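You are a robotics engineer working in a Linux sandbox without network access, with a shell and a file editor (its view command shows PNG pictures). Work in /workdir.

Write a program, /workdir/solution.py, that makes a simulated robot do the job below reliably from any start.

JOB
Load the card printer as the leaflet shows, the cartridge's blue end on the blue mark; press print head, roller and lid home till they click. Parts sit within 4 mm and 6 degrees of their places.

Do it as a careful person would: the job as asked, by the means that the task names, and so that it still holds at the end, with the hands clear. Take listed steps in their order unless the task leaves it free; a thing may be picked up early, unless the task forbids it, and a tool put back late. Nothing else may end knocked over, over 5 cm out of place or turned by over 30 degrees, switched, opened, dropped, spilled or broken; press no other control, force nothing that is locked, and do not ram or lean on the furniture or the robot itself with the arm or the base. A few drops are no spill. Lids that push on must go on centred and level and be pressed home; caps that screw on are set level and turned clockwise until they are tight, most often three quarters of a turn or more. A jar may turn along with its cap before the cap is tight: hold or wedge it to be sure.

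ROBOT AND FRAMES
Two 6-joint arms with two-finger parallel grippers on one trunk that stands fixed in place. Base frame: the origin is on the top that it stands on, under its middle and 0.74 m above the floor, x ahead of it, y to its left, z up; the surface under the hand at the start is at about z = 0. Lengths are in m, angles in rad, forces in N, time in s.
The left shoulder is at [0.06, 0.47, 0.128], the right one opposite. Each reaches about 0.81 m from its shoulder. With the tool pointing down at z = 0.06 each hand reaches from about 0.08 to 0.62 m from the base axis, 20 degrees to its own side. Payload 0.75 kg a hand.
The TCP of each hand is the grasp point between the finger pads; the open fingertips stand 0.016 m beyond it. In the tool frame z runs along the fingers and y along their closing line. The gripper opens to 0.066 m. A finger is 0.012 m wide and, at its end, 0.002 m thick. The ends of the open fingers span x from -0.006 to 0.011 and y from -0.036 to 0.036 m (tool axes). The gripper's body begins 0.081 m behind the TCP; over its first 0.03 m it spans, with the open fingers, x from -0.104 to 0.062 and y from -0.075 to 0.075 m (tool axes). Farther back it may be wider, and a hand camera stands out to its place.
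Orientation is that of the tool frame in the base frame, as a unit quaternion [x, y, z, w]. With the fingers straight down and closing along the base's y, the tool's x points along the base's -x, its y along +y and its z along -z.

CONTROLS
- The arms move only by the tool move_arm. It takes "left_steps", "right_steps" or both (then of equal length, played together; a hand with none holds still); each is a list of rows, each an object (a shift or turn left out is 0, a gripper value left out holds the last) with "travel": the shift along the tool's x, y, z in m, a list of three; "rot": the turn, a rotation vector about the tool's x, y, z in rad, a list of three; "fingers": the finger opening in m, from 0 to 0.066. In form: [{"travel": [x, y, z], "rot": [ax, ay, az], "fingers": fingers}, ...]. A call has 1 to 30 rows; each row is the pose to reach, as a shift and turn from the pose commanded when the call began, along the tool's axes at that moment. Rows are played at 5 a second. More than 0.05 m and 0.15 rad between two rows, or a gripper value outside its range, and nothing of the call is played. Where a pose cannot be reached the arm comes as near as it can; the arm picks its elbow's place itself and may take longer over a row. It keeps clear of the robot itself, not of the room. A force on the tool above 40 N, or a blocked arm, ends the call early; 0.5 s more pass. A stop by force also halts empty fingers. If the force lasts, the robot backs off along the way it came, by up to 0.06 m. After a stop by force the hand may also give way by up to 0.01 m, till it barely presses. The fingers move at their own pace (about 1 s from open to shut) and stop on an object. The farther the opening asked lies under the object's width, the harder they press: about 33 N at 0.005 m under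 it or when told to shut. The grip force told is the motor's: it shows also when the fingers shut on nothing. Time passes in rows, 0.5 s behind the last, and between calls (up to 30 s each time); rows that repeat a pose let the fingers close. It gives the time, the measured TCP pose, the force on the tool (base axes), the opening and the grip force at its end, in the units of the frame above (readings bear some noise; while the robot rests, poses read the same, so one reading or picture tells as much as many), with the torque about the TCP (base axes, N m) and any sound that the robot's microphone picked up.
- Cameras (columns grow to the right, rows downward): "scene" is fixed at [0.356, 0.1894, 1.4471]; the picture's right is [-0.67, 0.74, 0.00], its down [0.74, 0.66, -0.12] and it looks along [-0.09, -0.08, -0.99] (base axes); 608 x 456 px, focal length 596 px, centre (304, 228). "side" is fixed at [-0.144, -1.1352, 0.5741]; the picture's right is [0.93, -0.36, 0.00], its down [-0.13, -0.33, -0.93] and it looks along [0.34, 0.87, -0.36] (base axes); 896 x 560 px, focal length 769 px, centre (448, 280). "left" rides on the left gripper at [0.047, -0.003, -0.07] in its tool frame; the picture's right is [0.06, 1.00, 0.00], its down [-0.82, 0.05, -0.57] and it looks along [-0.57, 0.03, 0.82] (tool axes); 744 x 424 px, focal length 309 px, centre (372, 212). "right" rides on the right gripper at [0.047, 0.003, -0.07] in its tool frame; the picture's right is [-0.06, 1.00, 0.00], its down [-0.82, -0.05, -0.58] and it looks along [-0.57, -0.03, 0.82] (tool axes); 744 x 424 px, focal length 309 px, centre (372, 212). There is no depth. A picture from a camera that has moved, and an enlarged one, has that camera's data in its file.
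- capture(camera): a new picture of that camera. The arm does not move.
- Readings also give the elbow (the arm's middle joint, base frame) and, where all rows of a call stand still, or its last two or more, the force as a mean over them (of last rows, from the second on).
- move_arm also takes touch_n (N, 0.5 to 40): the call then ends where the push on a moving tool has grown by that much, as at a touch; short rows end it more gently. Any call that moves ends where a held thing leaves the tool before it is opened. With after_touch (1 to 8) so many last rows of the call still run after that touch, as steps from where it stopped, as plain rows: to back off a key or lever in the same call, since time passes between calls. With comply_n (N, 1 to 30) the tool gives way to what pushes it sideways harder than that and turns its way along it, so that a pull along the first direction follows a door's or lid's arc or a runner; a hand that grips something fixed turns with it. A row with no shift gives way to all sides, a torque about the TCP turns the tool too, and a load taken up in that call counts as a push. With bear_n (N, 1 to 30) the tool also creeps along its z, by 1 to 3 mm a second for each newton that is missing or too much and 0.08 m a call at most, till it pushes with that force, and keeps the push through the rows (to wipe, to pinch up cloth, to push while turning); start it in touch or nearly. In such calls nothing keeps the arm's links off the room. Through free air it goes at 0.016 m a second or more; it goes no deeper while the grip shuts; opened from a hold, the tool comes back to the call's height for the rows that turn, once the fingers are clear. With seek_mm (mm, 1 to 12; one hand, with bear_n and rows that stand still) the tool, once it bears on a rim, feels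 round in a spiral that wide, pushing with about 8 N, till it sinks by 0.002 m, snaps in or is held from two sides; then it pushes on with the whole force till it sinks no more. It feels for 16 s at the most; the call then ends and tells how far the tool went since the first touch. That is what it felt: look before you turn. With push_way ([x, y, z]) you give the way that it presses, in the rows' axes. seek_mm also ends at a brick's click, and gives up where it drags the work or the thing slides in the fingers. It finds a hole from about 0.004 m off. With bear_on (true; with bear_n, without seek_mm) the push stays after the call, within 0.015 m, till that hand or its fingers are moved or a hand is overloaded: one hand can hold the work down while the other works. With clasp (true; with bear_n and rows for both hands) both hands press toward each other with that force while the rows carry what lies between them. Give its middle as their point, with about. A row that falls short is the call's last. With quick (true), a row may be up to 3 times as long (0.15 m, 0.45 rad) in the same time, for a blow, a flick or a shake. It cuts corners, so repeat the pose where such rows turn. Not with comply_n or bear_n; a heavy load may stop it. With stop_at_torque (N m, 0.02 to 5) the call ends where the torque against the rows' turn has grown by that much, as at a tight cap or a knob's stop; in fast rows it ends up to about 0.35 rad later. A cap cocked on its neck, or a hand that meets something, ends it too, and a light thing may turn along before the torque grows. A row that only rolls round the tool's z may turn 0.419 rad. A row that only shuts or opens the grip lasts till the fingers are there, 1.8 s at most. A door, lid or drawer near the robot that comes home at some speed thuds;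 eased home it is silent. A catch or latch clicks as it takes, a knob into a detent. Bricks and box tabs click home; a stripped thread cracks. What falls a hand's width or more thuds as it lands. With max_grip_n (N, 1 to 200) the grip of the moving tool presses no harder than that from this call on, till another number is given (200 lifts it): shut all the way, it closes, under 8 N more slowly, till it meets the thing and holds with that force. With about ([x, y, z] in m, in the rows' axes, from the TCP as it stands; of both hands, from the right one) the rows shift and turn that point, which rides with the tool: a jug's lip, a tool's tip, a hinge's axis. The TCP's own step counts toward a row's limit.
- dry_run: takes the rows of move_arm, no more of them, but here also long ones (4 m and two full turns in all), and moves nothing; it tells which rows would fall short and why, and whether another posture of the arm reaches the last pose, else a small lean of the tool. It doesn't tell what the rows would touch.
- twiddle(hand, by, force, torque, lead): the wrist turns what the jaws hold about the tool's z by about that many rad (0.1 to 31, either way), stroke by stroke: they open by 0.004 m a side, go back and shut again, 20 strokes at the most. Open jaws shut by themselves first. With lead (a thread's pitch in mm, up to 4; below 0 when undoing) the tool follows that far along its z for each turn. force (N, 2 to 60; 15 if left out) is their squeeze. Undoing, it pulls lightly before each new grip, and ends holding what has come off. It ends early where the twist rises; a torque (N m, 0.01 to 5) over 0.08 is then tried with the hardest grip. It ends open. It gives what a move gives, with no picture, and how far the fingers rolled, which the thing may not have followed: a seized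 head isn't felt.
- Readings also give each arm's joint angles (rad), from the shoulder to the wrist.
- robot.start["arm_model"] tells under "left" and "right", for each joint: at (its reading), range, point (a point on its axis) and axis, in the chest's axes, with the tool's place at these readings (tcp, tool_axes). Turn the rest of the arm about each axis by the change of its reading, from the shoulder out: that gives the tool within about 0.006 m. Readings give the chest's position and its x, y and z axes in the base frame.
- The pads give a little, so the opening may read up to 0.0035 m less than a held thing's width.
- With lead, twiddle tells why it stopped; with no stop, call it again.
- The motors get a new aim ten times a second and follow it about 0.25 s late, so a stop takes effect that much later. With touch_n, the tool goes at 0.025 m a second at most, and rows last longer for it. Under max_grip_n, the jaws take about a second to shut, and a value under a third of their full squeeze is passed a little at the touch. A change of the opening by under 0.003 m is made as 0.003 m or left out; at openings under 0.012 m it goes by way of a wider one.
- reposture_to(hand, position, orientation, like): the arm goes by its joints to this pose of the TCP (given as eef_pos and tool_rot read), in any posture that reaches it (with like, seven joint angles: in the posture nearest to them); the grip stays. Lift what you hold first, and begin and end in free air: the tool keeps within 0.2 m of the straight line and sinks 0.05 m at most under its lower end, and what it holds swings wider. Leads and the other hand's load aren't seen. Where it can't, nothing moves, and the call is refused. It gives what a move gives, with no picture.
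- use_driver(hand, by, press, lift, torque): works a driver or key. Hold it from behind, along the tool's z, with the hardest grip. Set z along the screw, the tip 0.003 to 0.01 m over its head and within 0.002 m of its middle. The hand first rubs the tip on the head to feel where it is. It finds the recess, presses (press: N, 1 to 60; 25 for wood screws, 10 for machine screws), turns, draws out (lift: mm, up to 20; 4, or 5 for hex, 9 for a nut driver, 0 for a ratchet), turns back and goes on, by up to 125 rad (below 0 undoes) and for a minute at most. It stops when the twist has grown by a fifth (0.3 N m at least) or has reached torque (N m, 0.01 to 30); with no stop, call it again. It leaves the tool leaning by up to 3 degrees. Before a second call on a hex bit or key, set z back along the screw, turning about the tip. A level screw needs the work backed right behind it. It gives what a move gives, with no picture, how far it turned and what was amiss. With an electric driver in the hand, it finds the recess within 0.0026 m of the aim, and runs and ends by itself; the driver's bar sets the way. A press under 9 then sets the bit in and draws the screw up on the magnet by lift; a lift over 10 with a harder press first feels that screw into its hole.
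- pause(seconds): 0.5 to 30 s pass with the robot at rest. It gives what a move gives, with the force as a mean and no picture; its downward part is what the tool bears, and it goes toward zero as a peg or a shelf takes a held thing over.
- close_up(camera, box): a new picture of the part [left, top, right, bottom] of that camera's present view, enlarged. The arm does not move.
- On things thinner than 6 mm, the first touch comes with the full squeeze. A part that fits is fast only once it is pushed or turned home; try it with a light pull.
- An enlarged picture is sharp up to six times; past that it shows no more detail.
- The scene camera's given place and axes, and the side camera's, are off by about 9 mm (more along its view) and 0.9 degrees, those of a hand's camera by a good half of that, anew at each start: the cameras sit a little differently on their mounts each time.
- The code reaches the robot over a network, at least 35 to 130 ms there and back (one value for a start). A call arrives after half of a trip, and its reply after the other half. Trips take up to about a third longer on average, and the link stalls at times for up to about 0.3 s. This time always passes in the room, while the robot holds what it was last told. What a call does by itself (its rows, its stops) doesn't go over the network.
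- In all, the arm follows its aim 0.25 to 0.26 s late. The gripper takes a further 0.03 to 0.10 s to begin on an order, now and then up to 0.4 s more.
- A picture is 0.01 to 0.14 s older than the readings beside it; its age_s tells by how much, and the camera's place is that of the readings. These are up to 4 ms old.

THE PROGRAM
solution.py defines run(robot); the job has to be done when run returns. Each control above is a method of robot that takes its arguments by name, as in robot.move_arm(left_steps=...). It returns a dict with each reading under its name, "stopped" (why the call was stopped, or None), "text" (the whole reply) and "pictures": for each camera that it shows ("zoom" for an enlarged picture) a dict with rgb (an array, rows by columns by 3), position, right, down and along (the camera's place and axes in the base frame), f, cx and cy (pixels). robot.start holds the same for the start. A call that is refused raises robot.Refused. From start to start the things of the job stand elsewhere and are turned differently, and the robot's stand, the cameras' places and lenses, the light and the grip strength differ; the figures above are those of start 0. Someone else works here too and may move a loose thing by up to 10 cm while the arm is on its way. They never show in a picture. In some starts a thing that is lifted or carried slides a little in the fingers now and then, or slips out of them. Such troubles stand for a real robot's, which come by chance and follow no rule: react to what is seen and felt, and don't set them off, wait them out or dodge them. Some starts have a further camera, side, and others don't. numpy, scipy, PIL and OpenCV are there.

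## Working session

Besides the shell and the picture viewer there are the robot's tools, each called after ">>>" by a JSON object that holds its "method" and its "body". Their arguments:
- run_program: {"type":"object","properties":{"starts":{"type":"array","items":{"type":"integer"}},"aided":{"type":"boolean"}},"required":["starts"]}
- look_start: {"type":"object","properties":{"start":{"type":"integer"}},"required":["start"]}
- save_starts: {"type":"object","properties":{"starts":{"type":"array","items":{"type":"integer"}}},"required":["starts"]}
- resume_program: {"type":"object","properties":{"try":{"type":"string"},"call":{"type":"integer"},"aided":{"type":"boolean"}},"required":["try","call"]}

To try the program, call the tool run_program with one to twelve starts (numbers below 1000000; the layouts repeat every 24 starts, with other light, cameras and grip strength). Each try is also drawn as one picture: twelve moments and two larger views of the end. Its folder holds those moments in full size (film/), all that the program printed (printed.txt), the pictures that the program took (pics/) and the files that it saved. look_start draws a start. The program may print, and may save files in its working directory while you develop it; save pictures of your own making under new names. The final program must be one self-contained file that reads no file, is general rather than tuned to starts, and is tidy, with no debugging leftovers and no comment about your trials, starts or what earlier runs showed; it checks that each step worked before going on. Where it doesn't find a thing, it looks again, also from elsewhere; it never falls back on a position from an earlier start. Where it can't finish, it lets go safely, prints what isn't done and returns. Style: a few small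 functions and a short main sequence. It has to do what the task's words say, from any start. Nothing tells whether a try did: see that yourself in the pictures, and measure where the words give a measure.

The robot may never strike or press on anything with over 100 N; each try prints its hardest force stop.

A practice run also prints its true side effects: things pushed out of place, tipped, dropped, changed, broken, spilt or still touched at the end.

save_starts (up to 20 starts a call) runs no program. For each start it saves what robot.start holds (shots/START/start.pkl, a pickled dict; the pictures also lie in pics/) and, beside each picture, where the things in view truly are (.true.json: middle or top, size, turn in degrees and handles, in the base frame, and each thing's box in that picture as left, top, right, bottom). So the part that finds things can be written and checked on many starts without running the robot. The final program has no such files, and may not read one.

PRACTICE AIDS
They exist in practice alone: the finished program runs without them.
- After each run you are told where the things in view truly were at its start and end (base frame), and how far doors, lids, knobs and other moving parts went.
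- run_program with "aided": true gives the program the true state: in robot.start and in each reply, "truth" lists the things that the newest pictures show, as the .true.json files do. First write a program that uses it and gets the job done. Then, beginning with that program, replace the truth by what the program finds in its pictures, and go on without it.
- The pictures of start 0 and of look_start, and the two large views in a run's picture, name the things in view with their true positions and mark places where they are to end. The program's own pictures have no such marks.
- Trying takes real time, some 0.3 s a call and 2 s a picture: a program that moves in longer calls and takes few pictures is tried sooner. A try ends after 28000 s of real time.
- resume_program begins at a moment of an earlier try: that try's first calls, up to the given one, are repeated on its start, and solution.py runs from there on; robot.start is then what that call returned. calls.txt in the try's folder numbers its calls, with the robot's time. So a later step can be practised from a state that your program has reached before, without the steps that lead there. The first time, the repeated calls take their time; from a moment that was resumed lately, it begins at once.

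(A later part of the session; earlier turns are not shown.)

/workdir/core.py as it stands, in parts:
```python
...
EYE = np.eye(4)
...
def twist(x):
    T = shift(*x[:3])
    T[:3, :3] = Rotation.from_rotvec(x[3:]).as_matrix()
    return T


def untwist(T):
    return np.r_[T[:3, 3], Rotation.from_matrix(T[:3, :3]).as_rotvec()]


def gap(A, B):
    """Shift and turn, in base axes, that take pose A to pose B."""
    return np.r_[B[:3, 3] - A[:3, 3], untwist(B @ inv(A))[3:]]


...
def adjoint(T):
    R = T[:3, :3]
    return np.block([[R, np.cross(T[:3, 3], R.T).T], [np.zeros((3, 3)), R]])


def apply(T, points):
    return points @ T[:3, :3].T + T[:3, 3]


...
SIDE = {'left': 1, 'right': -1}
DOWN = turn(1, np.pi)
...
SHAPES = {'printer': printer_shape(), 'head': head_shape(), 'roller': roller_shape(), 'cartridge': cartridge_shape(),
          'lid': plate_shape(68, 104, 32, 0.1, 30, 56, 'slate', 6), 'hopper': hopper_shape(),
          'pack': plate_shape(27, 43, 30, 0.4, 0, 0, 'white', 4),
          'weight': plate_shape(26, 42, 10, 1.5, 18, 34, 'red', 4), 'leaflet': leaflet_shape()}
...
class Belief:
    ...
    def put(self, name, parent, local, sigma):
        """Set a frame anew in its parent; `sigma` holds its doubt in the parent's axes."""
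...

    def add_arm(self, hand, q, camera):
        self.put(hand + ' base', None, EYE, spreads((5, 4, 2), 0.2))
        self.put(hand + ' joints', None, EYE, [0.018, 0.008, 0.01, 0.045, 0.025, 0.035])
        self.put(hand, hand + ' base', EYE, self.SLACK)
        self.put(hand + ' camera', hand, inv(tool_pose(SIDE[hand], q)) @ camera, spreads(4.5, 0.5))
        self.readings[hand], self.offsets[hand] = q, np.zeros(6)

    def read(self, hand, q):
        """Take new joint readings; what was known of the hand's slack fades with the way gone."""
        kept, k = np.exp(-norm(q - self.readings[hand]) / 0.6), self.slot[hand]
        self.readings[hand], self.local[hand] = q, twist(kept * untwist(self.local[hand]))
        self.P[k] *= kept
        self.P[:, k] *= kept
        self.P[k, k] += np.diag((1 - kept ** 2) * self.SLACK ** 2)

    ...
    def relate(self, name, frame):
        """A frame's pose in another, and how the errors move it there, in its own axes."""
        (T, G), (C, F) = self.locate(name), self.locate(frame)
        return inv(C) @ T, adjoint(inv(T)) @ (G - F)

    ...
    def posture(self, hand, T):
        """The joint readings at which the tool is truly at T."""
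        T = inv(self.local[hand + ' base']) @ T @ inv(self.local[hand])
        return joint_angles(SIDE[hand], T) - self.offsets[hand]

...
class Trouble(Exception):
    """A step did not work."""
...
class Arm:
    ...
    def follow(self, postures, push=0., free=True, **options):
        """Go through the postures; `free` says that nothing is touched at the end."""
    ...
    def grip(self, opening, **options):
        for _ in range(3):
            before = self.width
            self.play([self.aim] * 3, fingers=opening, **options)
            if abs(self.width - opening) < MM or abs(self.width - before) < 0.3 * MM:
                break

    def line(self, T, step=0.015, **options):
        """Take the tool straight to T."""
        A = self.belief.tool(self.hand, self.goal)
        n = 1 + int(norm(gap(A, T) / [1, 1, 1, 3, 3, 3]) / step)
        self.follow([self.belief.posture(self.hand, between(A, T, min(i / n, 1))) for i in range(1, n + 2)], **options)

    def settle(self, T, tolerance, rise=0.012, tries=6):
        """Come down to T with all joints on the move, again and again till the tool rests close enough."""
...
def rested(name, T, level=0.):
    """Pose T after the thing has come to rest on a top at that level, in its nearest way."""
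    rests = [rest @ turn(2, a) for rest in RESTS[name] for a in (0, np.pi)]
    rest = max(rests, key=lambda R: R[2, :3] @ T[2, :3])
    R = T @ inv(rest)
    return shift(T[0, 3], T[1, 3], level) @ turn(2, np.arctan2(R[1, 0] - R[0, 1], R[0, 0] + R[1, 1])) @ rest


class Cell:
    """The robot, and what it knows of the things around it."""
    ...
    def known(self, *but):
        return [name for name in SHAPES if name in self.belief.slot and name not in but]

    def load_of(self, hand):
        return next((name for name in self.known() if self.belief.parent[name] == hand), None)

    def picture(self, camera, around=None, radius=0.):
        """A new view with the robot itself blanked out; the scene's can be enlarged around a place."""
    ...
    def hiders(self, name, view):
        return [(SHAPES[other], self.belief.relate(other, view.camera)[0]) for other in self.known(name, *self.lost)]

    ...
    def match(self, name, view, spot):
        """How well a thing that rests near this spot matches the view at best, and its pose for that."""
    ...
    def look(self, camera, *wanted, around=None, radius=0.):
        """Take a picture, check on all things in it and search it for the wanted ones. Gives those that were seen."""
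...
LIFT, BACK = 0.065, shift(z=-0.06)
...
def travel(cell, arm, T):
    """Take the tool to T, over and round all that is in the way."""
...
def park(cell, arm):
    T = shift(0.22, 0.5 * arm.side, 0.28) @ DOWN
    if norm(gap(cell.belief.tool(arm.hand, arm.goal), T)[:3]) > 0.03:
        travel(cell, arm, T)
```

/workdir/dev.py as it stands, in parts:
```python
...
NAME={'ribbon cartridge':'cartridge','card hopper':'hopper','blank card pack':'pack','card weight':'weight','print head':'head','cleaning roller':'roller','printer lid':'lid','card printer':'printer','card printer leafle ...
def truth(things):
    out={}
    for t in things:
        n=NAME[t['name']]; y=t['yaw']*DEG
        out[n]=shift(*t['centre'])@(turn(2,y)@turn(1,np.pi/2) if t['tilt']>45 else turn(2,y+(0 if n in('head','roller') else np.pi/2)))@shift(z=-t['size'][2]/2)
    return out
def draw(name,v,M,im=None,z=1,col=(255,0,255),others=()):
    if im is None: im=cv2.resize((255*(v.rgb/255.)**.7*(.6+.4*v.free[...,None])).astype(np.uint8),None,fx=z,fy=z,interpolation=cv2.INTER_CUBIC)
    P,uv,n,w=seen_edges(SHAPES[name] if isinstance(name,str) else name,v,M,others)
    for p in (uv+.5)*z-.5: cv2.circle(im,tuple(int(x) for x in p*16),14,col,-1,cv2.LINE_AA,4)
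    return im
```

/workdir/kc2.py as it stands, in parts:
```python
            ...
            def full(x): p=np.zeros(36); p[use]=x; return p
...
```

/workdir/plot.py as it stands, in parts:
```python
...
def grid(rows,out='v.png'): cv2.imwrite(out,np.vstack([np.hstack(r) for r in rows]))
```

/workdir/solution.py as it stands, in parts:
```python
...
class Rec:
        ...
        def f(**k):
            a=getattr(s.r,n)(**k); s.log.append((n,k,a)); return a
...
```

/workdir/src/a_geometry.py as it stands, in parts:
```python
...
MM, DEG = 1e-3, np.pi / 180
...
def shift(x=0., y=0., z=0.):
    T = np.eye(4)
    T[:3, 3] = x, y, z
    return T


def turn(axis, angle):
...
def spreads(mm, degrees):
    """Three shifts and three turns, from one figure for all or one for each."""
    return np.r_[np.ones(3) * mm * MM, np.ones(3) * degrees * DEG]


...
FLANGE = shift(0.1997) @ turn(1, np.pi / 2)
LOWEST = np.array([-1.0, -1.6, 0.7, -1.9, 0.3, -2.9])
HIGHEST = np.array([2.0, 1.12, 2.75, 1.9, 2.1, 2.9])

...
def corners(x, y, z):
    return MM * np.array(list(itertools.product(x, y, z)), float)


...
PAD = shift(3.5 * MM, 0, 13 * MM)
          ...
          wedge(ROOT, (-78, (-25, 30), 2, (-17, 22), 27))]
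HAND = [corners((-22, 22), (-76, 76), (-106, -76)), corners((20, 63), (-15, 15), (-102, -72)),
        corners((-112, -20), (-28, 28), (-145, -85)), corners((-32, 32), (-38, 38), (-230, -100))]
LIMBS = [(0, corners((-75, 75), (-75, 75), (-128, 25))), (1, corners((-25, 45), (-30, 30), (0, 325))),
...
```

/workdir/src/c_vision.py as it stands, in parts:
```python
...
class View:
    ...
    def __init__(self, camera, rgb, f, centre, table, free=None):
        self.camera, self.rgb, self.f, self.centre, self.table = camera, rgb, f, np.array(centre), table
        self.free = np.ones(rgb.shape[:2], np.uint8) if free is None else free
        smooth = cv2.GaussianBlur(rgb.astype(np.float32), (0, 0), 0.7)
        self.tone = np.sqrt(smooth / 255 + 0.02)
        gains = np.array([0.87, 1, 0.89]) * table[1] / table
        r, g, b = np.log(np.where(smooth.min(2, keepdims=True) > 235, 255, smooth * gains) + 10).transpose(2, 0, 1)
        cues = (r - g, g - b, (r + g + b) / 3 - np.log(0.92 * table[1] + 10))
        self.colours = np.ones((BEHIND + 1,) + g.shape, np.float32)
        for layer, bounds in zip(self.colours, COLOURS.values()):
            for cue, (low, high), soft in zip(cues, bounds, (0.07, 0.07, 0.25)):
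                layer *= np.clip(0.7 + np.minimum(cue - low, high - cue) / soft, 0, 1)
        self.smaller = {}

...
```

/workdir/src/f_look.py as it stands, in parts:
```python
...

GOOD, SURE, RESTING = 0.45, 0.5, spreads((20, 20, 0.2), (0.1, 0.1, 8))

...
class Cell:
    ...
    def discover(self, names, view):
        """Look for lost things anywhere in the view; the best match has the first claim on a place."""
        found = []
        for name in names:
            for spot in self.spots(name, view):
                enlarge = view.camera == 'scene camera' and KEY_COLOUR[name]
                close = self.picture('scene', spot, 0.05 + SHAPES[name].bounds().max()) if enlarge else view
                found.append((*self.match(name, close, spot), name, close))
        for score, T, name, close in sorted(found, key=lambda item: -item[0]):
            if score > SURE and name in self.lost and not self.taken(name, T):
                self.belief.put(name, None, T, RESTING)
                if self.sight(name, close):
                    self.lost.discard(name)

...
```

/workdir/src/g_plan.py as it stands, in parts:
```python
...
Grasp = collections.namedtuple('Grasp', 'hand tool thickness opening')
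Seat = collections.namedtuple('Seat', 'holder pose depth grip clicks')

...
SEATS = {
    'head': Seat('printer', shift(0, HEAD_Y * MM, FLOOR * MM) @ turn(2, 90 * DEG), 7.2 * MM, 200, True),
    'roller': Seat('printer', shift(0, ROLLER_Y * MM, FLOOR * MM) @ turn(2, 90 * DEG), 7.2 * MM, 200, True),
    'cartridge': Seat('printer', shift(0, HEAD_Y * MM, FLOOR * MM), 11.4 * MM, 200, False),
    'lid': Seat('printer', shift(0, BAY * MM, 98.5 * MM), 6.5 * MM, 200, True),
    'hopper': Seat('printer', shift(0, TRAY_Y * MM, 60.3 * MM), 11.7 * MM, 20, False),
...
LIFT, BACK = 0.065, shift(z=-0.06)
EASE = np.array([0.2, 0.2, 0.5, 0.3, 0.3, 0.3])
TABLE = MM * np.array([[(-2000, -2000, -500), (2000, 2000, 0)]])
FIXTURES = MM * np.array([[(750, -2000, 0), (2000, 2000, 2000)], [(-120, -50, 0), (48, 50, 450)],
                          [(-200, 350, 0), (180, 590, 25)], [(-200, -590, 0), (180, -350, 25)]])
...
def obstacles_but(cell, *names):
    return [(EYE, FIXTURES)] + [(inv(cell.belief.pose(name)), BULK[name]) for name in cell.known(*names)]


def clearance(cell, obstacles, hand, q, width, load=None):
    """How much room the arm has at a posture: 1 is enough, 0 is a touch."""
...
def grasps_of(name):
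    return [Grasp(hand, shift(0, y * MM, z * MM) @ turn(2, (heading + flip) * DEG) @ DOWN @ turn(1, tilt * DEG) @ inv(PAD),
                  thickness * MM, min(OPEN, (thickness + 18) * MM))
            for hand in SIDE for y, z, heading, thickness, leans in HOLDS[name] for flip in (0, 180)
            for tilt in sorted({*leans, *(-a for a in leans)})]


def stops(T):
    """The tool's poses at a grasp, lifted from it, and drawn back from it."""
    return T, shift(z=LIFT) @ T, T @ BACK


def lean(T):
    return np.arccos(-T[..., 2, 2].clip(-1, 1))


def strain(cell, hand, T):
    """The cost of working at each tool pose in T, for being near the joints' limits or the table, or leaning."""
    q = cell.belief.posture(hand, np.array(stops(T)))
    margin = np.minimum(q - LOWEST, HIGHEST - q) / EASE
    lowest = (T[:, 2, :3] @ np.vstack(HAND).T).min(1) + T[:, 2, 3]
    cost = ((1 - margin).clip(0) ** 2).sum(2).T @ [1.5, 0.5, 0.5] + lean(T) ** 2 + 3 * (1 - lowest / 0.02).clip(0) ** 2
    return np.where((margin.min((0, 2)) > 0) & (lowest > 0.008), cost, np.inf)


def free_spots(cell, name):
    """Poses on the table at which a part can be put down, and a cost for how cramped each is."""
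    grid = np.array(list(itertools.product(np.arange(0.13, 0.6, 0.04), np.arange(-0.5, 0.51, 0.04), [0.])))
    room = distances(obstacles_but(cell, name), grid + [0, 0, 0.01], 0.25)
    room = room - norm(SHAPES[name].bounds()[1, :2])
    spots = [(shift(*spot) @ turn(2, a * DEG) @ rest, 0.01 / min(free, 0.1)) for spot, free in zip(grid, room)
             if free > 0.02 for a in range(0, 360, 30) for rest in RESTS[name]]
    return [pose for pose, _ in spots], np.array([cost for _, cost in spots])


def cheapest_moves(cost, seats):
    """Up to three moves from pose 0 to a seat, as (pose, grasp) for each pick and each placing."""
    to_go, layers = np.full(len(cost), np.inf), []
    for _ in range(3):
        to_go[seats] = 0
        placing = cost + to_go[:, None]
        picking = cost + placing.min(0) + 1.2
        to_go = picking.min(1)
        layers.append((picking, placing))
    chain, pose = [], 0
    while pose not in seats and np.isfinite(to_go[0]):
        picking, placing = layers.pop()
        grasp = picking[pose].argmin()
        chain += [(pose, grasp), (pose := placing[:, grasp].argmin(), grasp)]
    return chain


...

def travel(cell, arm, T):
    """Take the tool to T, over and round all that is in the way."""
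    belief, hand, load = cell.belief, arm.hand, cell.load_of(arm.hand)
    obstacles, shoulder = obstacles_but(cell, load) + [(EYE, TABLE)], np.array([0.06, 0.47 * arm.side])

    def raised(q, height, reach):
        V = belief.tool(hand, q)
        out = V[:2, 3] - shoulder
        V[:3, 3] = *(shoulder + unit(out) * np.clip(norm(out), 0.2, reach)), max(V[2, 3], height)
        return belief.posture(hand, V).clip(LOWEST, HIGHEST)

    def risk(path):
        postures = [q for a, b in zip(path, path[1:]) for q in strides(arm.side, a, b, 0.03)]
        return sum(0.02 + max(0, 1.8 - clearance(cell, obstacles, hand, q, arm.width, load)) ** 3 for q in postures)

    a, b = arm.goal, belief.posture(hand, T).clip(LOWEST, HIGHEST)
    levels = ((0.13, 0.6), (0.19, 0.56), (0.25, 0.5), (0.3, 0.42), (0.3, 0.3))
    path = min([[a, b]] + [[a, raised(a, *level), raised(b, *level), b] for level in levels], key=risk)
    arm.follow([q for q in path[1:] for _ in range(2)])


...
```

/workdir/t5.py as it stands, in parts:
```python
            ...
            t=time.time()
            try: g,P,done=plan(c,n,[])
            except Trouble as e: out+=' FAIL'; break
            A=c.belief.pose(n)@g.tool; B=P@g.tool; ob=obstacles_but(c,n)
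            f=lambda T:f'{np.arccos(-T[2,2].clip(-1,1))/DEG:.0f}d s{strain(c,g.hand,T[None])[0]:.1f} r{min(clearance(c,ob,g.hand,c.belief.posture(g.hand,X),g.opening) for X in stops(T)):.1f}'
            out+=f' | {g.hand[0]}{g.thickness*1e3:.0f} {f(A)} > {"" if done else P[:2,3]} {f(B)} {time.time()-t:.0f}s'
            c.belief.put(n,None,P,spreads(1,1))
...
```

View /workdir/v.png

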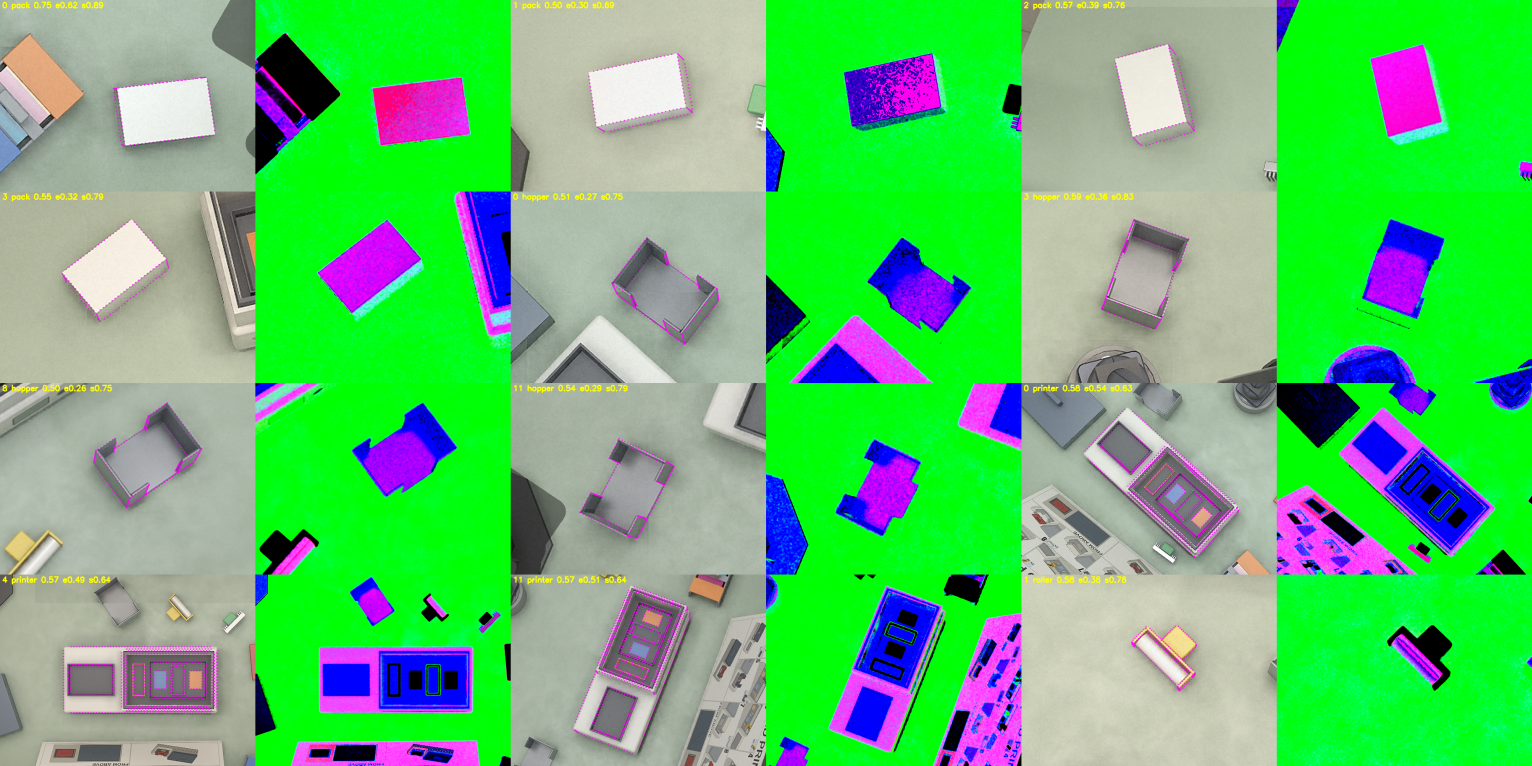

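```bash
cd /workdir && python3 - <<'EOF'
p='src/c_vision.py'; s=open(p).read()
s=s.replace("""        r, g, b = np.log(np.where(smooth.min(2, keepdims=True) > 235, 255, smooth * gains) + 10).transpose(2, 0, 1)
""","""        glare = (smooth.max(2) > 232) & (smooth.min(2) > np.clip(1.2 * table[2], 195, 235))
        r, g, b = np.log(np.where(glare[..., None], 255, smooth * gains) + 10).transpose(2, 0, 1)
""")
open(p,'w').write(s)
p='src/f_look.py'; s=open(p).read()
s=s.replace("GOOD, SURE, RESTING = 0.45, 0.5, spreads((20, 20, 0.2), (0.1, 0.1, 8))","""GOOD, SURE = 0.4, {name: 0.5 for name in SHAPES} | {'printer': 0.43, 'leaflet': 0.66}
RESTING = spreads((20, 20, 0.2), (0.1, 0.1, 8))""").replace("score > SURE and","score > SURE[name] and")
open(p,'w').write(s)
p='src/a_geometry.py'; s=open(p).read()
s=s.replace("""HAND = [corners((-22, 22), (-76, 76), (-106, -76)), corners((20, 63), (-15, 15), (-102, -72)),
        corners((-112, -20), (-28, 28), (-145, -85)),""","""HAND = [corners((-21, 21), (-75, 75), (-106, -78)), corners((20, 63), (-15, 15), (-102, -77)),
        corners((-112, -20), (-28, 28), (-145, -93)),""")
s=s.replace("LOWEST = np.array([-1.0, -1.6, 0.7, -1.9, 0.3, -2.9])\nHIGHEST = np.array([2.0, 1.12, 2.75, 1.9, 2.1, 2.9])","LOWEST = np.array([-1.0, -1.6, 0.6, -1.9, 0.3, -2.9])\nHIGHEST = np.array([2.0, 1.12, 2.85, 1.9, 2.1, 2.9])")
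open(p,'w').write(s)
p='src/g_plan.py'; s=open(p).read()
a=s.index('FIXTURES ='); b=s.index('BULK =')
s=s[:a]+'''FIXTURES = MM * np.array([[(750, -2000, 0), (2000, 2000, 2000)], [(-120, -50, 0), (48, 50, 450)]]
                         + [[(-200, y - across, 0), (60 + ahead, y + across, 20)]
                            for y in (-470, 470) for ahead, across in ((108, 48), (82, 82), (48, 108))])
'''+s[b:]
s=s.replace("EASE = np.array([0.2, 0.2, 0.5,","""# In a tight place the hand may come in askew; the part then swings into line with the pads as they close.
SKEWS = [(PAD @ turn(0, roll * DEG) @ turn(2, spin * DEG) @ shift(z=-abs(roll) / 6 * MM) @ inv(PAD), abs(roll) / 12 + abs(spin) / 20)
         for roll in (0, -12, 12) for spin in (0, -20, 20)]
EASE = np.array([0.2, 0.2, 0.6,""")
a=s.index('def cheapest_moves'); b=s.index('def travel')
s=s[:a]+'''def cheapest_moves(cost, starts, seats):
    """Up to three moves from one of the first poses to a seat, as (pose, grasp) for each pick and each placing."""
    to_go, layers = np.full(len(cost), np.inf), []
    for _ in range(3):
        to_go[:starts], to_go[seats] = np.inf, 0
        placing = cost + to_go[:, None]
        picking = cost + placing.min(0) + 1.2
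        to_go = picking.min(1)
        layers.append((picking, placing))
    chain, pose = [], to_go[:starts].argmin()
    while pose not in seats and np.isfinite(to_go[:starts].min()):
        picking, placing = layers.pop()
        grasp = picking[pose].argmin()
        chain += [(pose, grasp), (pose := placing[:, grasp].argmin(), grasp)]
    return chain


def plan(cell, name, failures):
    """How to take a part, and where to put it next: its seat, or a spot from which that can be reached."""
    seat, grasps, obstacles = SEATS[name], grasps_of(name), obstacles_but(cell, name)
    seats = [cell.belief.pose(seat.holder) @ seat.pose @ turn(2, a) for a in ((0,) if name == 'cartridge' else (0, np.pi))]
    spots, cramped = free_spots(cell, name)
    poses, ends = np.array([cell.belief.pose(name)] * len(SKEWS) + seats + spots), len(SKEWS) + np.arange(len(seats))
    tools = poses[:, None] @ [grasp.tool for grasp in grasps]
    tools[:len(SKEWS)] @= np.array([skew for skew, _ in SKEWS])[:, None]
    cost = np.array([strain(cell, grasp.hand, tools[:, k]) + 0.7 * sum(np.allclose(grasp.tool, failed.tool)
                     for failed in failures if failed.hand == grasp.hand) for k, grasp in enumerate(grasps)]).T
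    cost[ends] = 2 * cost[ends] + (lean(tools[ends]) / (32 * DEG)) ** 4
    cost += np.r_[[extra for _, extra in SKEWS], [0] * len(seats), cramped][:, None]
    checked = set()
    while (chain := cheapest_moves(cost, len(SKEWS), ends)) and not checked.issuperset(chain):
        for pose, k in set(chain) - checked:
            hand, opening = grasps[k].hand, grasps[k].opening
            room = min(clearance(cell, obstacles, hand, cell.belief.posture(hand, T), opening) for T in stops(tools[pose, k]))
            cost[pose, k] += 3 * max(0, 1 - room) ** 2 if room > 0.25 else np.inf
        checked.update(chain)
    if not chain:
        raise Trouble(f'no hand can move the {name}')
    (start, k), (goal, _) = chain[:2]
    return Move(grasps[k], grasps[k].tool @ SKEWS[start][0], poses[goal], goal in ends)


'''+s[b:]
s=s.replace("Seat = collections","Move = collections.namedtuple('Move', 'grasp pick goal last')\nSeat = collections")
s=s.replace("""    return np.where((margin.min((0, 2)) > 0) & (lowest > 0.008), cost, np.inf)""","""    return np.where((margin.min((0, 2)) > 0) & (lowest > 0.008), cost, np.inf)""")
s=s.replace("np.arange(0.13, 0.6, 0.04), np.arange(-0.5, 0.51, 0.04)","np.arange(0.13, 0.54, 0.04), np.arange(-0.48, 0.49, 0.04)")
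s=s.replace("""    spots = [(shift(*spot) @ turn(2, a * DEG) @ rest, 0.01 / min(free, 0.1)) for spot, free in zip(grid, room)
             if free > 0.02 for a""","""    chosen = []
    for k in np.argsort(-room):
        if room[k] > 0.02 and all(norm(grid[k] - grid[j]) > 0.05 for j in chosen):
            chosen.append(k)
    spots = [(shift(*grid[k]) @ turn(2, a * DEG) @ rest, 0.01 / min(room[k], 0.1))
             for k in chosen for a""")
open(p,'w').write(s)
s=open('t5.py').read()
s=s.replace("try: g,P,done=plan(c,n,[])","try: g,pk,P,done=plan(c,n,[])").replace("A=c.belief.pose(n)@g.tool;","A=c.belief.pose(n)@pk;").replace("{g.thickness*1e3:.0f} {f(A)}","{g.thickness*1e3:.0f}{\"\" if np.allclose(pk,g.tool) else \"SKEW\"} {f(A)}")
open('t5.py','w').write(s)
EOF
python3 t5.py 3 7 8 10 | grep -v 'cartridge\|hopper' | sed 's/0\././g; s/  */ /g'; python3 -V; python3 -c "import numpy; print(numpy.__version__)"
```

```text
START 3
 head | l28 40d s.8 r2.0 > [.33 .48] 50d s.8 r2.0 0s | l12 0d s.0 r2.0 > 0d s.0 r1.1 0s
 roller | l28 50d s.8 r2.0 > [.33 .48] 40d s.5 r2.0 0s | l28 10d s.0 r2.0 > 10d s.1 r2.0 0s
 lid | r12 40d s.5 r2.0 > [.13 .2 ] 40d s.6 r1.0 0s | l12 10d s.0 r2.0 > 10d s.0 r1.9 0s
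 pack | l54 0d s.0 r2.0 > [.17 .04] 0d s.0 r2.0 0s | r54 0d s.0 r1.9 > 0d s.0 r.7 0s
 weight | l36SKEW 16d s.5 r.7 > [.17 .04] 10d s.0 r1.1 2s | r12 10d s.0 r1.6 > 10d s.0 r1.5 0s
START 7
 head | l28 10d s.2 r2.0 > [.41 .48] 10d s.0 r2.0 0s | l28 50d s.8 r2.0 > [.41 .48] 40d s.5 r2.0 0s | l28 0d s.0 r2.0 > 0d s.0 r1.3 0s
 roller | l28 20d s.8 r1.4 > [.41 .48] 20d s.1 r1.6 0s | l28 50d s.8 r2.0 > [.41 .48] 40d s.5 r2.0 0s | l28 10d s.0 r2.0 > 10d s.1 r2.0 0s
 lid | r12SKEW 41d s.7 r2.0 > 40d s.7 r1.9 0s
 pack | l54 0d s.0 r2.0 > [ .17 -. ] 0d s.0 r2.0 0s | r54 0d s.0 r2.0 > 0d s.0 r.7 0s
 weight | l12 0d s.0 r2.0 > [.17 .04] 0d s.0 r2.0 0s | r12 10d s.0 r1.6 > 10d s.0 r1.5 0s
START 8
 head | r28SKEW 12d s.3 r.4 > [ .17 -.24] 0d s.2 r2.0 2s | r28 50d s1.6 r1.4 > [ .13 -.28] 40d s.5 r1.0 0s | r28 20d s.2 r2.0 > 20d s.2 r1.1 0s
 roller | l28 10d s.0 r1.0 > [.33 .48] 10d s.0 r2.0 2s | l28 40d s.6 r2.0 > [.13 .04] 50d s.8 r1.0 1s | r28 0d s.0 r.7 > 0d s.1 r1.5 0s
 lid | r12 20d s.1 r2.0 > 20d s.2 r2.0 0s
 pack | l54 0d s.0 r.5 > [.17 .04] 0d s.0 r1.9 0s | r54 0d s.0 r1.9 > 0d s.0 r.7 0s
 weight | l12 0d s.0 r2.0 > [.17 .04] 0d s.0 r1.9 0s | r12 0d s.0 r1.9 > 0d s.0 r1.6 0s
START 10
 head | l28 0d s.0 r1.1 > [.53 .48] 0d s.0 r2.0 0s | l28 50d s.8 r2.0 > [.53 .48] 40d s.5 r1.5 0s | l28 0d s.0 r2.0 > 0d s.0 r1.3 0s
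 roller | l28 40d s.5 r.7 > [.53 .48] 50d s1.0 r2.0 0s | l28 10d s.0 r2.0 > 10d s.1 r2.0 0s
 lid | r12 40d s.5 r2.0 > [.13 .2 ] 40d s.6 r1.0 0s | l12 10d s.0 r2.0 > 10d s.0 r1.9 0s
 pack | l54SKEW 12d s.6 r1.4 > [ .17 -. ] 0d s.0 r2.0 0s | r54 0d s.0 r1.9 > 0d s.0 r.7 0s
 weight | l36 0d s.0 r1.6 > [ .17 -.04] 0d s.0 r1.9 0s | r12 10d s.0 r1.3 > 10d s.0 r1.5 0s
Python 3.13.15
2.3.5
```

```bash
cd /workdir && python3 - <<'EOF'
p='src/d_belief.py'; s=open(p).read()
s=s.replace('''    def add_arm(''','''    def loosen(self, name, sigma, pivot=EYE):
        """Allow for a frame having moved by about `sigma`, in the axes of a pivot that is given in its own."""
        self.P[self.slot[name], self.slot[name]] += adjoint(pivot) * np.square(sigma) @ adjoint(pivot).T

    def add_arm(''')
open(p,'w').write(s)
EOF
cat > src/h_task.py <<'EOF'
# ---------------------------------------------------------------- the job

# Where the left hand looks around from (the right one mirrors it): x, y, heading and lean.
LOOKOUTS = [(0.2, 0.25, -30, 10), (0.25, 0.12, -70, 5), (0.3, 0.42, 0, 0), (0.2, 0.5, -90, 0), (0.42, 0.33, -90, 5),
            (0.36, 0.25, -170, 0), (0.3, 0.25, 80, 0)]


def use(cell, hand):
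    """The arm of that hand, with the other one out of its way."""
    park(cell, cell.arms['left' if hand == 'right' else 'right'])
    return cell.arms[hand]


def look_around(cell, lookouts, *wanted):
    for hand, side in SIDE.items():
        for x, y, heading, tilt in lookouts:
            travel(cell, use(cell, hand), shift(x, y * side, 0.27) @ turn(2, heading * side * DEG) @ turn(1, -tilt * DEG) @ DOWN)
            cell.look(hand, *wanted)


def find(cell, *wanted):
    """Search from one place after another till none of these things is lost."""
    for lookout in [None] + LOOKOUTS:
        if cell.lost.isdisjoint(wanted):
            return
        if lookout:
            look_around(cell, [lookout], *wanted)
        else:
            for arm in cell.arms.values():
                park(cell, arm)
            cell.look('scene', *wanted)
    if cell.lost.intersection(wanted):
        raise Trouble('nowhere to be seen: ' + ', '.join(cell.lost.intersection(wanted)))


def reach_for(cell, name, failures):
    """Bring a hand over a part, till it is seen where the plan has it."""
    for _ in range(5):
        find(cell, 'printer', name)
        planned, move = cell.belief.pose(name), plan(cell, name, failures)
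        arm = use(cell, move.grasp.hand)
        travel(cell, arm, planned @ move.pick @ BACK)
        cell.belief.loosen(name, spreads(1, 0.5))
        if name not in cell.look(arm.hand, name):
            cell.lost.add(name)
        elif (abs(gap(planned, cell.belief.pose(name))) < spreads(12, 8)).all():
            return arm, move
    raise Trouble(f'the {name} is not where it was seen')


def check_load(cell, arm, name):
    """See how the part sits in the fingers, for it may have slid."""
    for play in (1, 4):
        cell.belief.loosen(name, play * spreads((1, 0.2, 1), (0.4, 2, 0.4)), inv(cell.belief.local[name]) @ PAD)
        if name in cell.look(arm.hand):
            return
    raise Trouble(f'the {name} is not in the fingers')


def pick_up(cell, arm, name, move):
    belief, grasp = cell.belief, move.grasp
    arm.grip(grasp.opening)
    arm.line(belief.pose(name) @ move.pick @ shift(z=-0.02))
    if name not in cell.look(arm.hand):
        raise Trouble(f'the {name} has gone')
    T = belief.pose(name) @ move.pick
    arm.settle(T, 1.5 * MM)
    miss = untwist(inv(PAD) @ inv(belief.pose(arm.hand)) @ T @ PAD) * [1, 0, 1, 0, 1, 0]
    arm.grip(0., max_grip_n=SEATS[name].grip)
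    if abs(arm.width + 1.5 * MM - grasp.thickness) > 3 * MM:
        raise Trouble(f'the fingers missed the {name}')
    belief.put(name, arm.hand, PAD @ twist(miss) @ inv(PAD) @ inv(grasp.tool), spreads(0.7, 1))
    arm.line(shift(z=LIFT) @ T)
    check_load(cell, arm, name)


def let_go(cell, arm, name, opening, holder, pose):
    """Open the fingers and draw back; the part is then thought to be at that pose in its holder."""
    arm.grip(opening)
    cell.belief.put(name, holder, pose, spreads((2, 2, 0.2), (0.1, 0.1, 3)) if holder is None else spreads(1.2, 1.2))
    arm.line(cell.belief.pose(arm.hand) @ BACK)


def set_down(cell, arm, name, move):
    def tool(height):
        return shift(z=height) @ move.goal @ inv(cell.belief.local[name])

    travel(cell, arm, tool(LIFT))
    check_load(cell, arm, name)
    arm.line(tool(0.012))
    check_load(cell, arm, name)
    arm.line(tool(-1.5 * MM), 4 * MM, free=False)
    let_go(cell, arm, name, move.grasp.opening, None, rested(name, cell.belief.pose(name)))


def insert(cell, arm, name, move):
    belief, seat = cell.belief, SEATS[name]
    goal = min((seat.pose @ turn(2, a) for a in (0, np.pi)), key=lambda S: norm(gap(belief.pose(seat.holder) @ S, move.goal)))

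    def tool(height):
        return shift(z=height) @ belief.pose(seat.holder) @ goal @ inv(belief.local[name])

    def off():
        return gap(belief.pose(seat.holder) @ goal, belief.pose(name))

    def sinks_to(height):
        arm.line(tool(height - MM), 3 * MM, free=False)
        for radius in (2 * MM, 3.5 * MM):
            if off()[2] > height + 3 * MM:
                arm.follow([belief.posture(arm.hand, turn(2, a)[:, :] @ shift(radius) @ turn(2, -a) @ tool(height))
                            for a in np.arange(9) * np.pi / 4], free=False)
        return off()[2] < height + 3 * MM

    travel(cell, arm, tool(max(LIFT, seat.depth + 0.015)))
    check_load(cell, arm, name)
    for _ in range(4):
        arm.line(tool(seat.depth + 8 * MM))
        for _ in range(3):
            check_load(cell, arm, name)
            if abs(off()[2] - seat.depth - 2.5 * MM) < 2 * MM and norm(off()[:2]) < 1.2 * MM and norm(off()[3:]) < 1.5 * DEG:
                break
            arm.settle(tool(seat.depth + 2.5 * MM), 0.8 * MM, 8 * MM)
        if sinks_to(max(0, seat.depth - 8 * MM)) and (seat.depth < 8 * MM or sinks_to(0)):
            break
    else:
        raise Trouble(f'the {name} does not go in')
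    arm.heard = ''
    for force in (8, 14, 20, 26, 30) if seat.clicks else (3,):
        if 'click' not in arm.heard:
            arm.follow([arm.goal] * 3, force, free=False)
    arm.follow([arm.goal] * 2, 0, free=False)
    let_go(cell, arm, name, move.grasp.opening, seat.holder, goal)
    cell.look(arm.hand)


def load(cell, name):
    failures = []
    for _ in range(8):
        arm, move = reach_for(cell, name, failures)
        pick_up(cell, arm, name, move)
        if move.last:
            return insert(cell, arm, name, move)
        set_down(cell, arm, name, move)


def run(robot):
    cell = Cell(robot)
    for hand in SIDE:
        cell.picture(hand)
    for arm in cell.arms.values():
        park(cell, arm)
    cell.look('scene', *SHAPES)
    look_around(cell, LOOKOUTS[:2], *SHAPES)
    find(cell, *SHAPES)
    for name in SEATS:
        load(cell, name)
    for arm in cell.arms.values():
        park(cell, arm)
EOF
cat > wrap.py <<'EOF'
"""Dev wrapper: runs core.run with logging. Writes trace.txt and overlays oNNN.jpg in the run folder."""
from dev import *
import core, traceback, re
from t3 import err
class Rec:
    def __init__(s,r): s.r=r; s.start=r.start; s.Refused=r.Refused; s.n=0; s.truth={}; s.t=0; s.take(r.start)
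    def take(s,a):
        s.fresh=truth([t for t in a.get('truth',[]) or [] if t['name'] in NAME]); s.truth.update(s.fresh); s.raw={NAME.get(t['name']):t for t in a.get('truth',[]) or []}
    def __getattr__(s,n):
        def f(**k):
            a=getattr(s.r,n)(**k); s.n+=1; s.take(a); s.t=a.get('time',s.t)
            if n=='move_arm':
                extra=[l for l in a['text'].split('\n') if not re.match(r'(left_|right_|time:|chest)',l) and l.strip()]
                if extra or a['stopped']: log('  TEXT',a['stopped'],extra)
            return a
        return f
F=None; R=None; C=None; K=[0]; SC=[]
def log(*a): print(f'[{R.n}]',*a,file=F,flush=True)
def fm(x,d=1): return '('+' '.join(f'{v:.{d}f}' for v in x)+')'
def wrapf(o,n,after=None,before=None):
    f=getattr(o,n)
    def g(*a,**k):
        if before: before(*a,**k)
        try: r=f(*a,**k)
        except Trouble as e:
            if not getattr(e,'said',0): log('TROUBLE in',n,':',e); e.said=1
            raise
        if after: after(r,*a,**k)
        return r
    setattr(o,n,g)
def a_pic(v,c,*a,**k):
    global C; C=c
    if not hasattr(c,'first'): c.first=v
def b_look(c,*a,**k):
    if hasattr(c,'first'): del c.first
    SC.clear()
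def a_search(r,shape,*a,**k): a_search.last=r[0]
def a_sight(r,c,n,v): SC.append(f'{n[:3]}{"" if r else "!"}{a_search.last*100:.0f}/{getattr(c.belief,"surprise",0):.0f}')
def a_match(r,c,n,v,s): SC.append(f'?{n[:3]}{r[0]*100:.0f}')
def a_look(seen,c,cam,*w,**k):
    v=c.first; im=cv2.resize((255*(v.rgb/255.)**.7*(.75+.25*v.free[...,None])).astype(np.uint8),None,fx=1,fy=1)
    for n in c.known(*c.lost): draw(n,v,c.belief.relate(n,v.camera)[0],im,1,(255,0,255) if n in seen else (255,255,0),c.hiders(n,v))
    K[0]+=1; cv2.imwrite(f'o{K[0]:03d}.jpg',im[...,::-1],[1,88]); o=''
    ld=cam in SIDE and c.load_of(cam) or (k.get('around') is not None and (c.load_of('left') or c.load_of('right')))
    if ld:
        S=SEATS[ld]; e=min((gap(c.belief.pose(S.holder)@S.pose@turn(2,a),c.belief.pose(ld)) for a in (0,np.pi)),key=lambda e:norm(e[3:]))*U
        h=c.belief.parent[ld]; o=' inhand '+fm(untwist(inv(PAD)@c.belief.local[ld]@MV[0].grasp.tool@PAD)*U)+(' off '+fm(e) if norm(e[:2])<20 else '')
        if ld in R.raw and S.holder in R.truth and norm(e[:2])<20:
            t=R.raw[ld]; H=R.truth[S.holder]; H=shift(*H[:3,3]) if S.holder=='printer' else H
            o+=' true '+fm((np.array(t['centre'])-apply(H@S.pose,np.array([0,0,t['size'][2]/2])))*1e3,0)+f' {t["yaw"]:.0f} {t["tilt"]}'
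    log(f' look{K[0]}',cam,' '.join(SC),o)
MV=[None]
def a_plan(m,c,n,f):
    MV[0]=m; log('PLAN',n,m.grasp.hand,f'{m.grasp.thickness*1e3:.0f}','SKEW'*(not np.allclose(m.pick,m.grasp.tool)),f'lean {lean(c.belief.pose(n)@m.pick)/DEG:.0f}>{lean(m.goal@m.grasp.tool)/DEG:.0f}',fm(c.belief.pose(n)[:2,3],2),'>','seat' if m.last else fm(m.goal[:2,3],2),f't={R.t}')
def a_settle(r,a,T,*x,**k): log('  settle',fm(gap(T,a.belief.pose(a.hand))*U),f'{R.n-a.n0} calls')
def b_settle(a,*x,**k): a.n0=R.n
def a_grip(r,a,o,**k): log(f'  grip {o*1e3:.0f} -> {a.width*1e3:.1f} {a.reply[a.hand+"_grip_force"]}N')
def a_follow(r,a,P,push=0.,free=True,**k):
    if not free: log(f'  touch push {push} lag',fm(gap(a.belief.tool(a.hand,a.goal),a.belief.pose(a.hand))*U),'F',fm(a.reply.get(a.hand+'_mean force',a.reply[a.hand+'_wrist_force']),0))
wrapf(Cell,'picture',a_pic); wrapf(Cell,'look',a_look,b_look); wrapf(core,'search',a_search); wrapf(Cell,'sight',a_sight); wrapf(Cell,'match',a_match)
wrapf(core,'plan',a_plan); wrapf(Arm,'settle',a_settle,b_settle); wrapf(Arm,'grip',a_grip); wrapf(Arm,'follow',a_follow)
for n in ('reach_for','pick_up','set_down','insert','find','check_load','press_home','recover'):
    if hasattr(core,n): wrapf(core,n,None,(lambda n:lambda *a,**k:log(n.upper()))(n) if n in('pick_up','set_down','insert','press_home','recover') else None)
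def run(robot):
    global F,R
    F=open('trace.txt','w'); R=Rec(robot); t=time.time()
    try: core.run(R)
    except Exception: log(traceback.format_exc()); print(traceback.format_exc()[-600:])
    log(f'END real {time.time()-t:.0f}s')
    for n,t in R.raw.items(): log('  truth',n,t['centre'],t['yaw'],t['tilt'])
EOF
cat > solution.py <<'EOF'
import sys; sys.path.insert(0,'/workdir')
from wrap import run
EOF
python3 -c "import solution"
```

```text
(no output)
```

>>> {"method": "run_program", "body": {"starts": [2], "aided": true}}

```text
start 2: the program ran to its end; ended at 268 s after 159 calls; force stops 0; side effects: prn head is still touched; picture: runs/015_start2/film.png
truly, at the start (base frame, m): ribbon cartridge middle [0.417, 0.221, 0.031], turned 7.0 degrees; card hopper middle [0.112, -0.141, 0.028], turned -85.0 degrees; blank card pack middle [0.358, 0.446, 0.015], turned -148.0 degrees; card weight middle [0.615, 0.306, 0.017], turned -121.0 degrees; print head middle [0.31, 0.283, 0.012], turned -173.0 degrees; cleaning roller middle [0.222, 0.247, 0.01], turned 93.0 degrees; printer lid middle [0.402, -0.4, 0.028], turned 98.0 degrees; card printer middle [0.355, -0.015, 0.053], turned -90.0 degrees; card printer leaflet middle [0.612, -0.014, 0.133], turned -92.0 degrees
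truly, at the end (base frame, m): ribbon cartridge middle [0.417, 0.221, 0.031], turned 7.0 degrees; card hopper middle [0.112, -0.141, 0.028], turned -85.0 degrees; blank card pack middle [0.358, 0.446, 0.015], turned -148.0 degrees; card weight middle [0.615, 0.306, 0.017], turned -121.0 degrees; print head middle [0.363, 0.069, 0.081], turned -90.0 degrees; cleaning roller middle [0.222, 0.247, 0.01], turned 93.0 degrees; printer lid middle [0.402, -0.4, 0.028], turned 98.0 degrees; card printer middle [0.355, -0.015, 0.053], turned -90.0 degrees; card printer leaflet middle [0.612, -0.014, 0.133], turned -92.0 degrees
Traceback (most recent call last):
  File "/workdir/wrap.py", line 67, in run
    try: core.run(R)
         ~~~~~~~~^^^
  File "/workdir/core.py", line 1232, in run
    load(cell, name)
    ~~~~^^^^^^^^^^^^
  File "/workdir/core.py", line 1218, in load
    return insert(cell, arm, name, move)
  File "/workdir/wrap.py", line 24, in g
    try: r=f(*a,**k)
           ~^^^^^^^^
  File "/workdir/core.py", line 1202, in insert
    raise Trouble(f'the {name} does not go in')
core.Trouble: the head does not go in
```

```bash
cd /workdir && cut -c1-230 runs/015_start2/trace.txt | head -90; wc -l core.py
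```

```text
[3]   TEXT None ["left joints allow a turn about the tool's z of: [2.793, -3.142]"]
[4]   TEXT None ["right joints allow a turn about the tool's z of: [3.142, -2.793]"]
[18]  look1 scene ?pri53 ?pri53 ?pri53 ?pri25 pri55/3 ?lea41 ?lea41 ?lea79 ?lea79 lea79/0 ?hea67 ?rol70 ?car70 ?car70 ?lid65 ?hop65 ?hop32 ?hop30 ?pac61 ?pac57 ?pac28 ?wei75 ?wei33 wei74/7 car70/1 rol70/0 hea67/1 lid65/8 hop65/3 p
[19]   TEXT None ["left joints allow a turn about the tool's z of: [3.491, -2.443]"]
[20]  look2 left pri54/2 hea70/6 rol76/1 car72/2 hop49/3 pac72/5 wei!7/5 lea80/0 
[21]   TEXT None ["left joints allow a turn about the tool's z of: [2.793, -3.142]"]
[22]  look3 left pri64/3 car78/0 lid71/1 lea73/1 
[23]   TEXT None ["left joints allow a turn about the tool's z of: [2.793, -3.142]"]
[24]   TEXT None ["right joints allow a turn about the tool's z of: [2.443, -3.491]"]
[25]  look4 right pri51/4 lid55/24 wei83/14 lea77/1 
[26]   TEXT None ["right joints allow a turn about the tool's z of: [3.142, -2.793]"]
[27]  look5 right pri60/4 hea80/2 rol62/2 car75/1 pac56/1 wei83/1 lea76/1 
[27] PLAN head left 28  lean 30>60 (0.33 0.28) > (0.53 0.48) t=40.7
[28]   TEXT None ["right joints allow a turn about the tool's z of: [3.142, -2.793]"]
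[29]   TEXT None ["left joints allow a turn about the tool's z of: [1.92, -4.014]"]
[30]   TEXT None ["left joints allow a turn about the tool's z of: [1.571, -4.538]"]
[31]  look6 left hea68/2 rol72/2 
[31] PICK_UP
[32]   TEXT None ["left joints allow a turn about the tool's z of: [1.571, -4.538]"]
[32]   grip 46 -> 46.0 0.0N
[33]   TEXT None ["left joints allow a turn about the tool's z of: [1.571, -4.363]"]
[34]  look7 left hea68/2 rol57/2 
[35]   TEXT None ["left joints allow a turn about the tool's z of: [1.745, -4.363]"]
[36]   TEXT None ["left joints allow a turn about the tool's z of: [1.745, -4.363]"]
[36]   settle (-0.9 0.7 -0.6 -0.0 0.0 -0.1) 2 calls
[37]   TEXT None ["left joints allow a turn about the tool's z of: [1.745, -4.363]"]
[38]   TEXT None ["left joints allow a turn about the tool's z of: [1.745, -4.363]"]
[38]   grip 0 -> 27.2 33.2N
[39]   TEXT None ["left joints allow a turn about the tool's z of: [1.396, -4.712]"]
[40]  look8 left hea66/3 rol64/1 pac40/1  inhand (1.7 -0.1 -0.0 0.7 3.0 0.3)
[40] SET_DOWN
[41]   TEXT None ["left joints allow a turn about the tool's z of: [3.665, -2.269]"]
[42]   TEXT None ["left joints allow a turn about the tool's z of: [5.061, -0.873]"]
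[43]  look9 left hea58/1  inhand (2.2 -0.1 -0.5 0.6 2.6 0.4)
[44]   TEXT None ["left joints allow a turn about the tool's z of: [5.236, -0.698]"]
[45]  look10 left hea56/0  inhand (2.1 -0.1 -0.4 0.5 2.7 0.6)
[46]   TEXT None ["left joints allow a turn about the tool's z of: [5.236, -0.698]"]
[46]   touch push 0.0 lag (-1.9 2.0 4.2 0.5 0.1 0.4) F (-7 2 7)
[47]   TEXT None ["left joints allow a turn about the tool's z of: [5.236, -0.698]"]
[47]   grip 46 -> 46.0 0.0N
[48]   TEXT None ["left joints allow a turn about the tool's z of: [5.236, -0.698]"]
[48] PLAN head left 28  lean 0>0 (0.53 0.48) > seat t=88.4
[49]   TEXT None ["left joints allow a turn about the tool's z of: [4.014, -1.92]"]
[50]  look11 left hea70/2 
[50] PICK_UP
[51]   TEXT None ["left joints allow a turn about the tool's z of: [4.014, -1.92]"]
[51]   grip 46 -> 46.0 0.0N
[52]   TEXT None ["left joints allow a turn about the tool's z of: [4.014, -1.92]"]
[53]  look12 left hea63/0 
[54]   TEXT None ["left joints allow a turn about the tool's z of: [4.014, -1.92]"]
[55]   TEXT None ["left joints allow a turn about the tool's z of: [4.014, -1.92]"]
[56]   TEXT None ["left joints allow a turn about the tool's z of: [4.014, -1.92]"]
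[56]   settle (-0.9 -1.0 -0.0 0.1 0.1 0.2) 3 calls
[57]   TEXT None ["left joints allow a turn about the tool's z of: [4.014, -1.92]"]
[58]   TEXT None ["left joints allow a turn about the tool's z of: [4.014, -1.92]"]
[58]   grip 0 -> 27.2 33.0N
[59]   TEXT None ["left joints allow a turn about the tool's z of: [4.014, -1.92]"]
[60]  look13 left hea!57/34  inhand (-1.3 0.0 -0.0 0.0 0.0 0.0)
[61]  look14 left hea57/7  inhand (1.1 -0.7 -6.1 1.1 -14.2 0.5)
[61] INSERT
[62]   TEXT None ["left joints allow a turn about the tool's z of: [5.411, -0.698]"]
[63]  look15 left pri61/1 hea55/11 car63/1  inhand (1.1 -2.0 -5.4 1.1 -13.7 0.4) off (0.4 -3.0 69.2 -0.8 -0.0 -0.3) true (-2 -3 61) -90 14
[64]   TEXT None ["left joints allow a turn about the tool's z of: [5.411, -0.698]"]
[65]  look16 left pri57/2 hea56/2  inhand (0.7 -2.3 -4.6 1.2 -13.1 0.4) off (-0.1 -0.0 15.5 -1.1 -0.0 0.1) true (-3 0 8) -89 14
[66]   TEXT None ["left joints allow a turn about the tool's z of: [5.411, -0.698]"]
[67]   TEXT None ["left joints allow a turn about the tool's z of: [5.411, -0.698]"]
[68]   TEXT None ["left joints allow a turn about the tool's z of: [5.411, -0.698]"]
[69]   TEXT None ["left joints allow a turn about the tool's z of: [5.411, -0.698]"]
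[70]   TEXT None ["left joints allow a turn about the tool's z of: [5.411, -0.698]"]
[71]   TEXT None ["left joints allow a turn about the tool's z of: [5.411, -0.698]"]
[71]   settle (2.7 1.4 -1.8 0.3 -0.2 -0.0) 6 calls
[72]  look17 left pri56/1 hea58/2  inhand (0.2 -2.4 -4.2 1.2 -14.1 0.0) off (2.9 2.1 7.7 1.0 -0.1 0.4) true (0 2 1) -89 9
[73]   TEXT None ["left joints allow a turn about the tool's z of: [5.411, -0.698]"]
[74]   TEXT None ["left joints allow a turn about the tool's z of: [5.236, -0.698]"]
[75]   TEXT None ["left joints allow a turn about the tool's z of: [5.236, -0.698]"]
[76]   TEXT None ["left joints allow a turn about the tool's z of: [5.236, -0.698]"]
[77]   TEXT None ["left joints allow a turn about the tool's z of: [5.236, -0.698]"]
[78]   TEXT None ["left joints allow a turn about the tool's z of: [5.236, -0.698]"]
[78]   settle (-1.7 -0.3 0.7 -0.1 -0.0 -0.3) 6 calls
[79]  look18 left pri57/1 hea!63/39  inhand (0.2 -2.4 -4.2 1.2 -14.1 0.0) off (-1.5 -0.7 10.7 -0.4 -0.0 -0.2) true (-5 1 5) -89 3
[80]  look19 left pri58/0 hea60/23  inhand (-4.8 -0.2 -0.7 -0.1 -33.2 0.0) off (-4.1 9.8 7.1 18.8 1.0 -0.6) true (-5 1 5) -89 3
[81]   TEXT None ["left joints allow a turn about the tool's z of: [4.887, -1.047]"]
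[82]   TEXT None ["left joints allow a turn about the tool's z of: [4.887, -1.047]"]
[83]   TEXT None ["left joints allow a turn about the tool's z of: [4.887, -1.047]"]
[84]   TEXT None ["left joints allow a turn about the tool's z of: [4.887, -1.047]"]
[85]   TEXT None ["left joints allow a turn about the tool's z of: [4.887, -1.047]"]
[86]   TEXT None ["left joints allow a turn about the tool's z of: [4.887, -1.047]"]
[86]   settle (-0.4 -0.2 -1.2 -0.1 0.2 0.3) 6 calls
[87]   TEXT None ["left joints allow a turn about the tool's z of: [4.887, -1.047]"]
[87]   touch push 0.0 lag (0.9 1.1 4.7 -0.2 -0.1 0.2) F (-2 1 8)
1234 core.py
```

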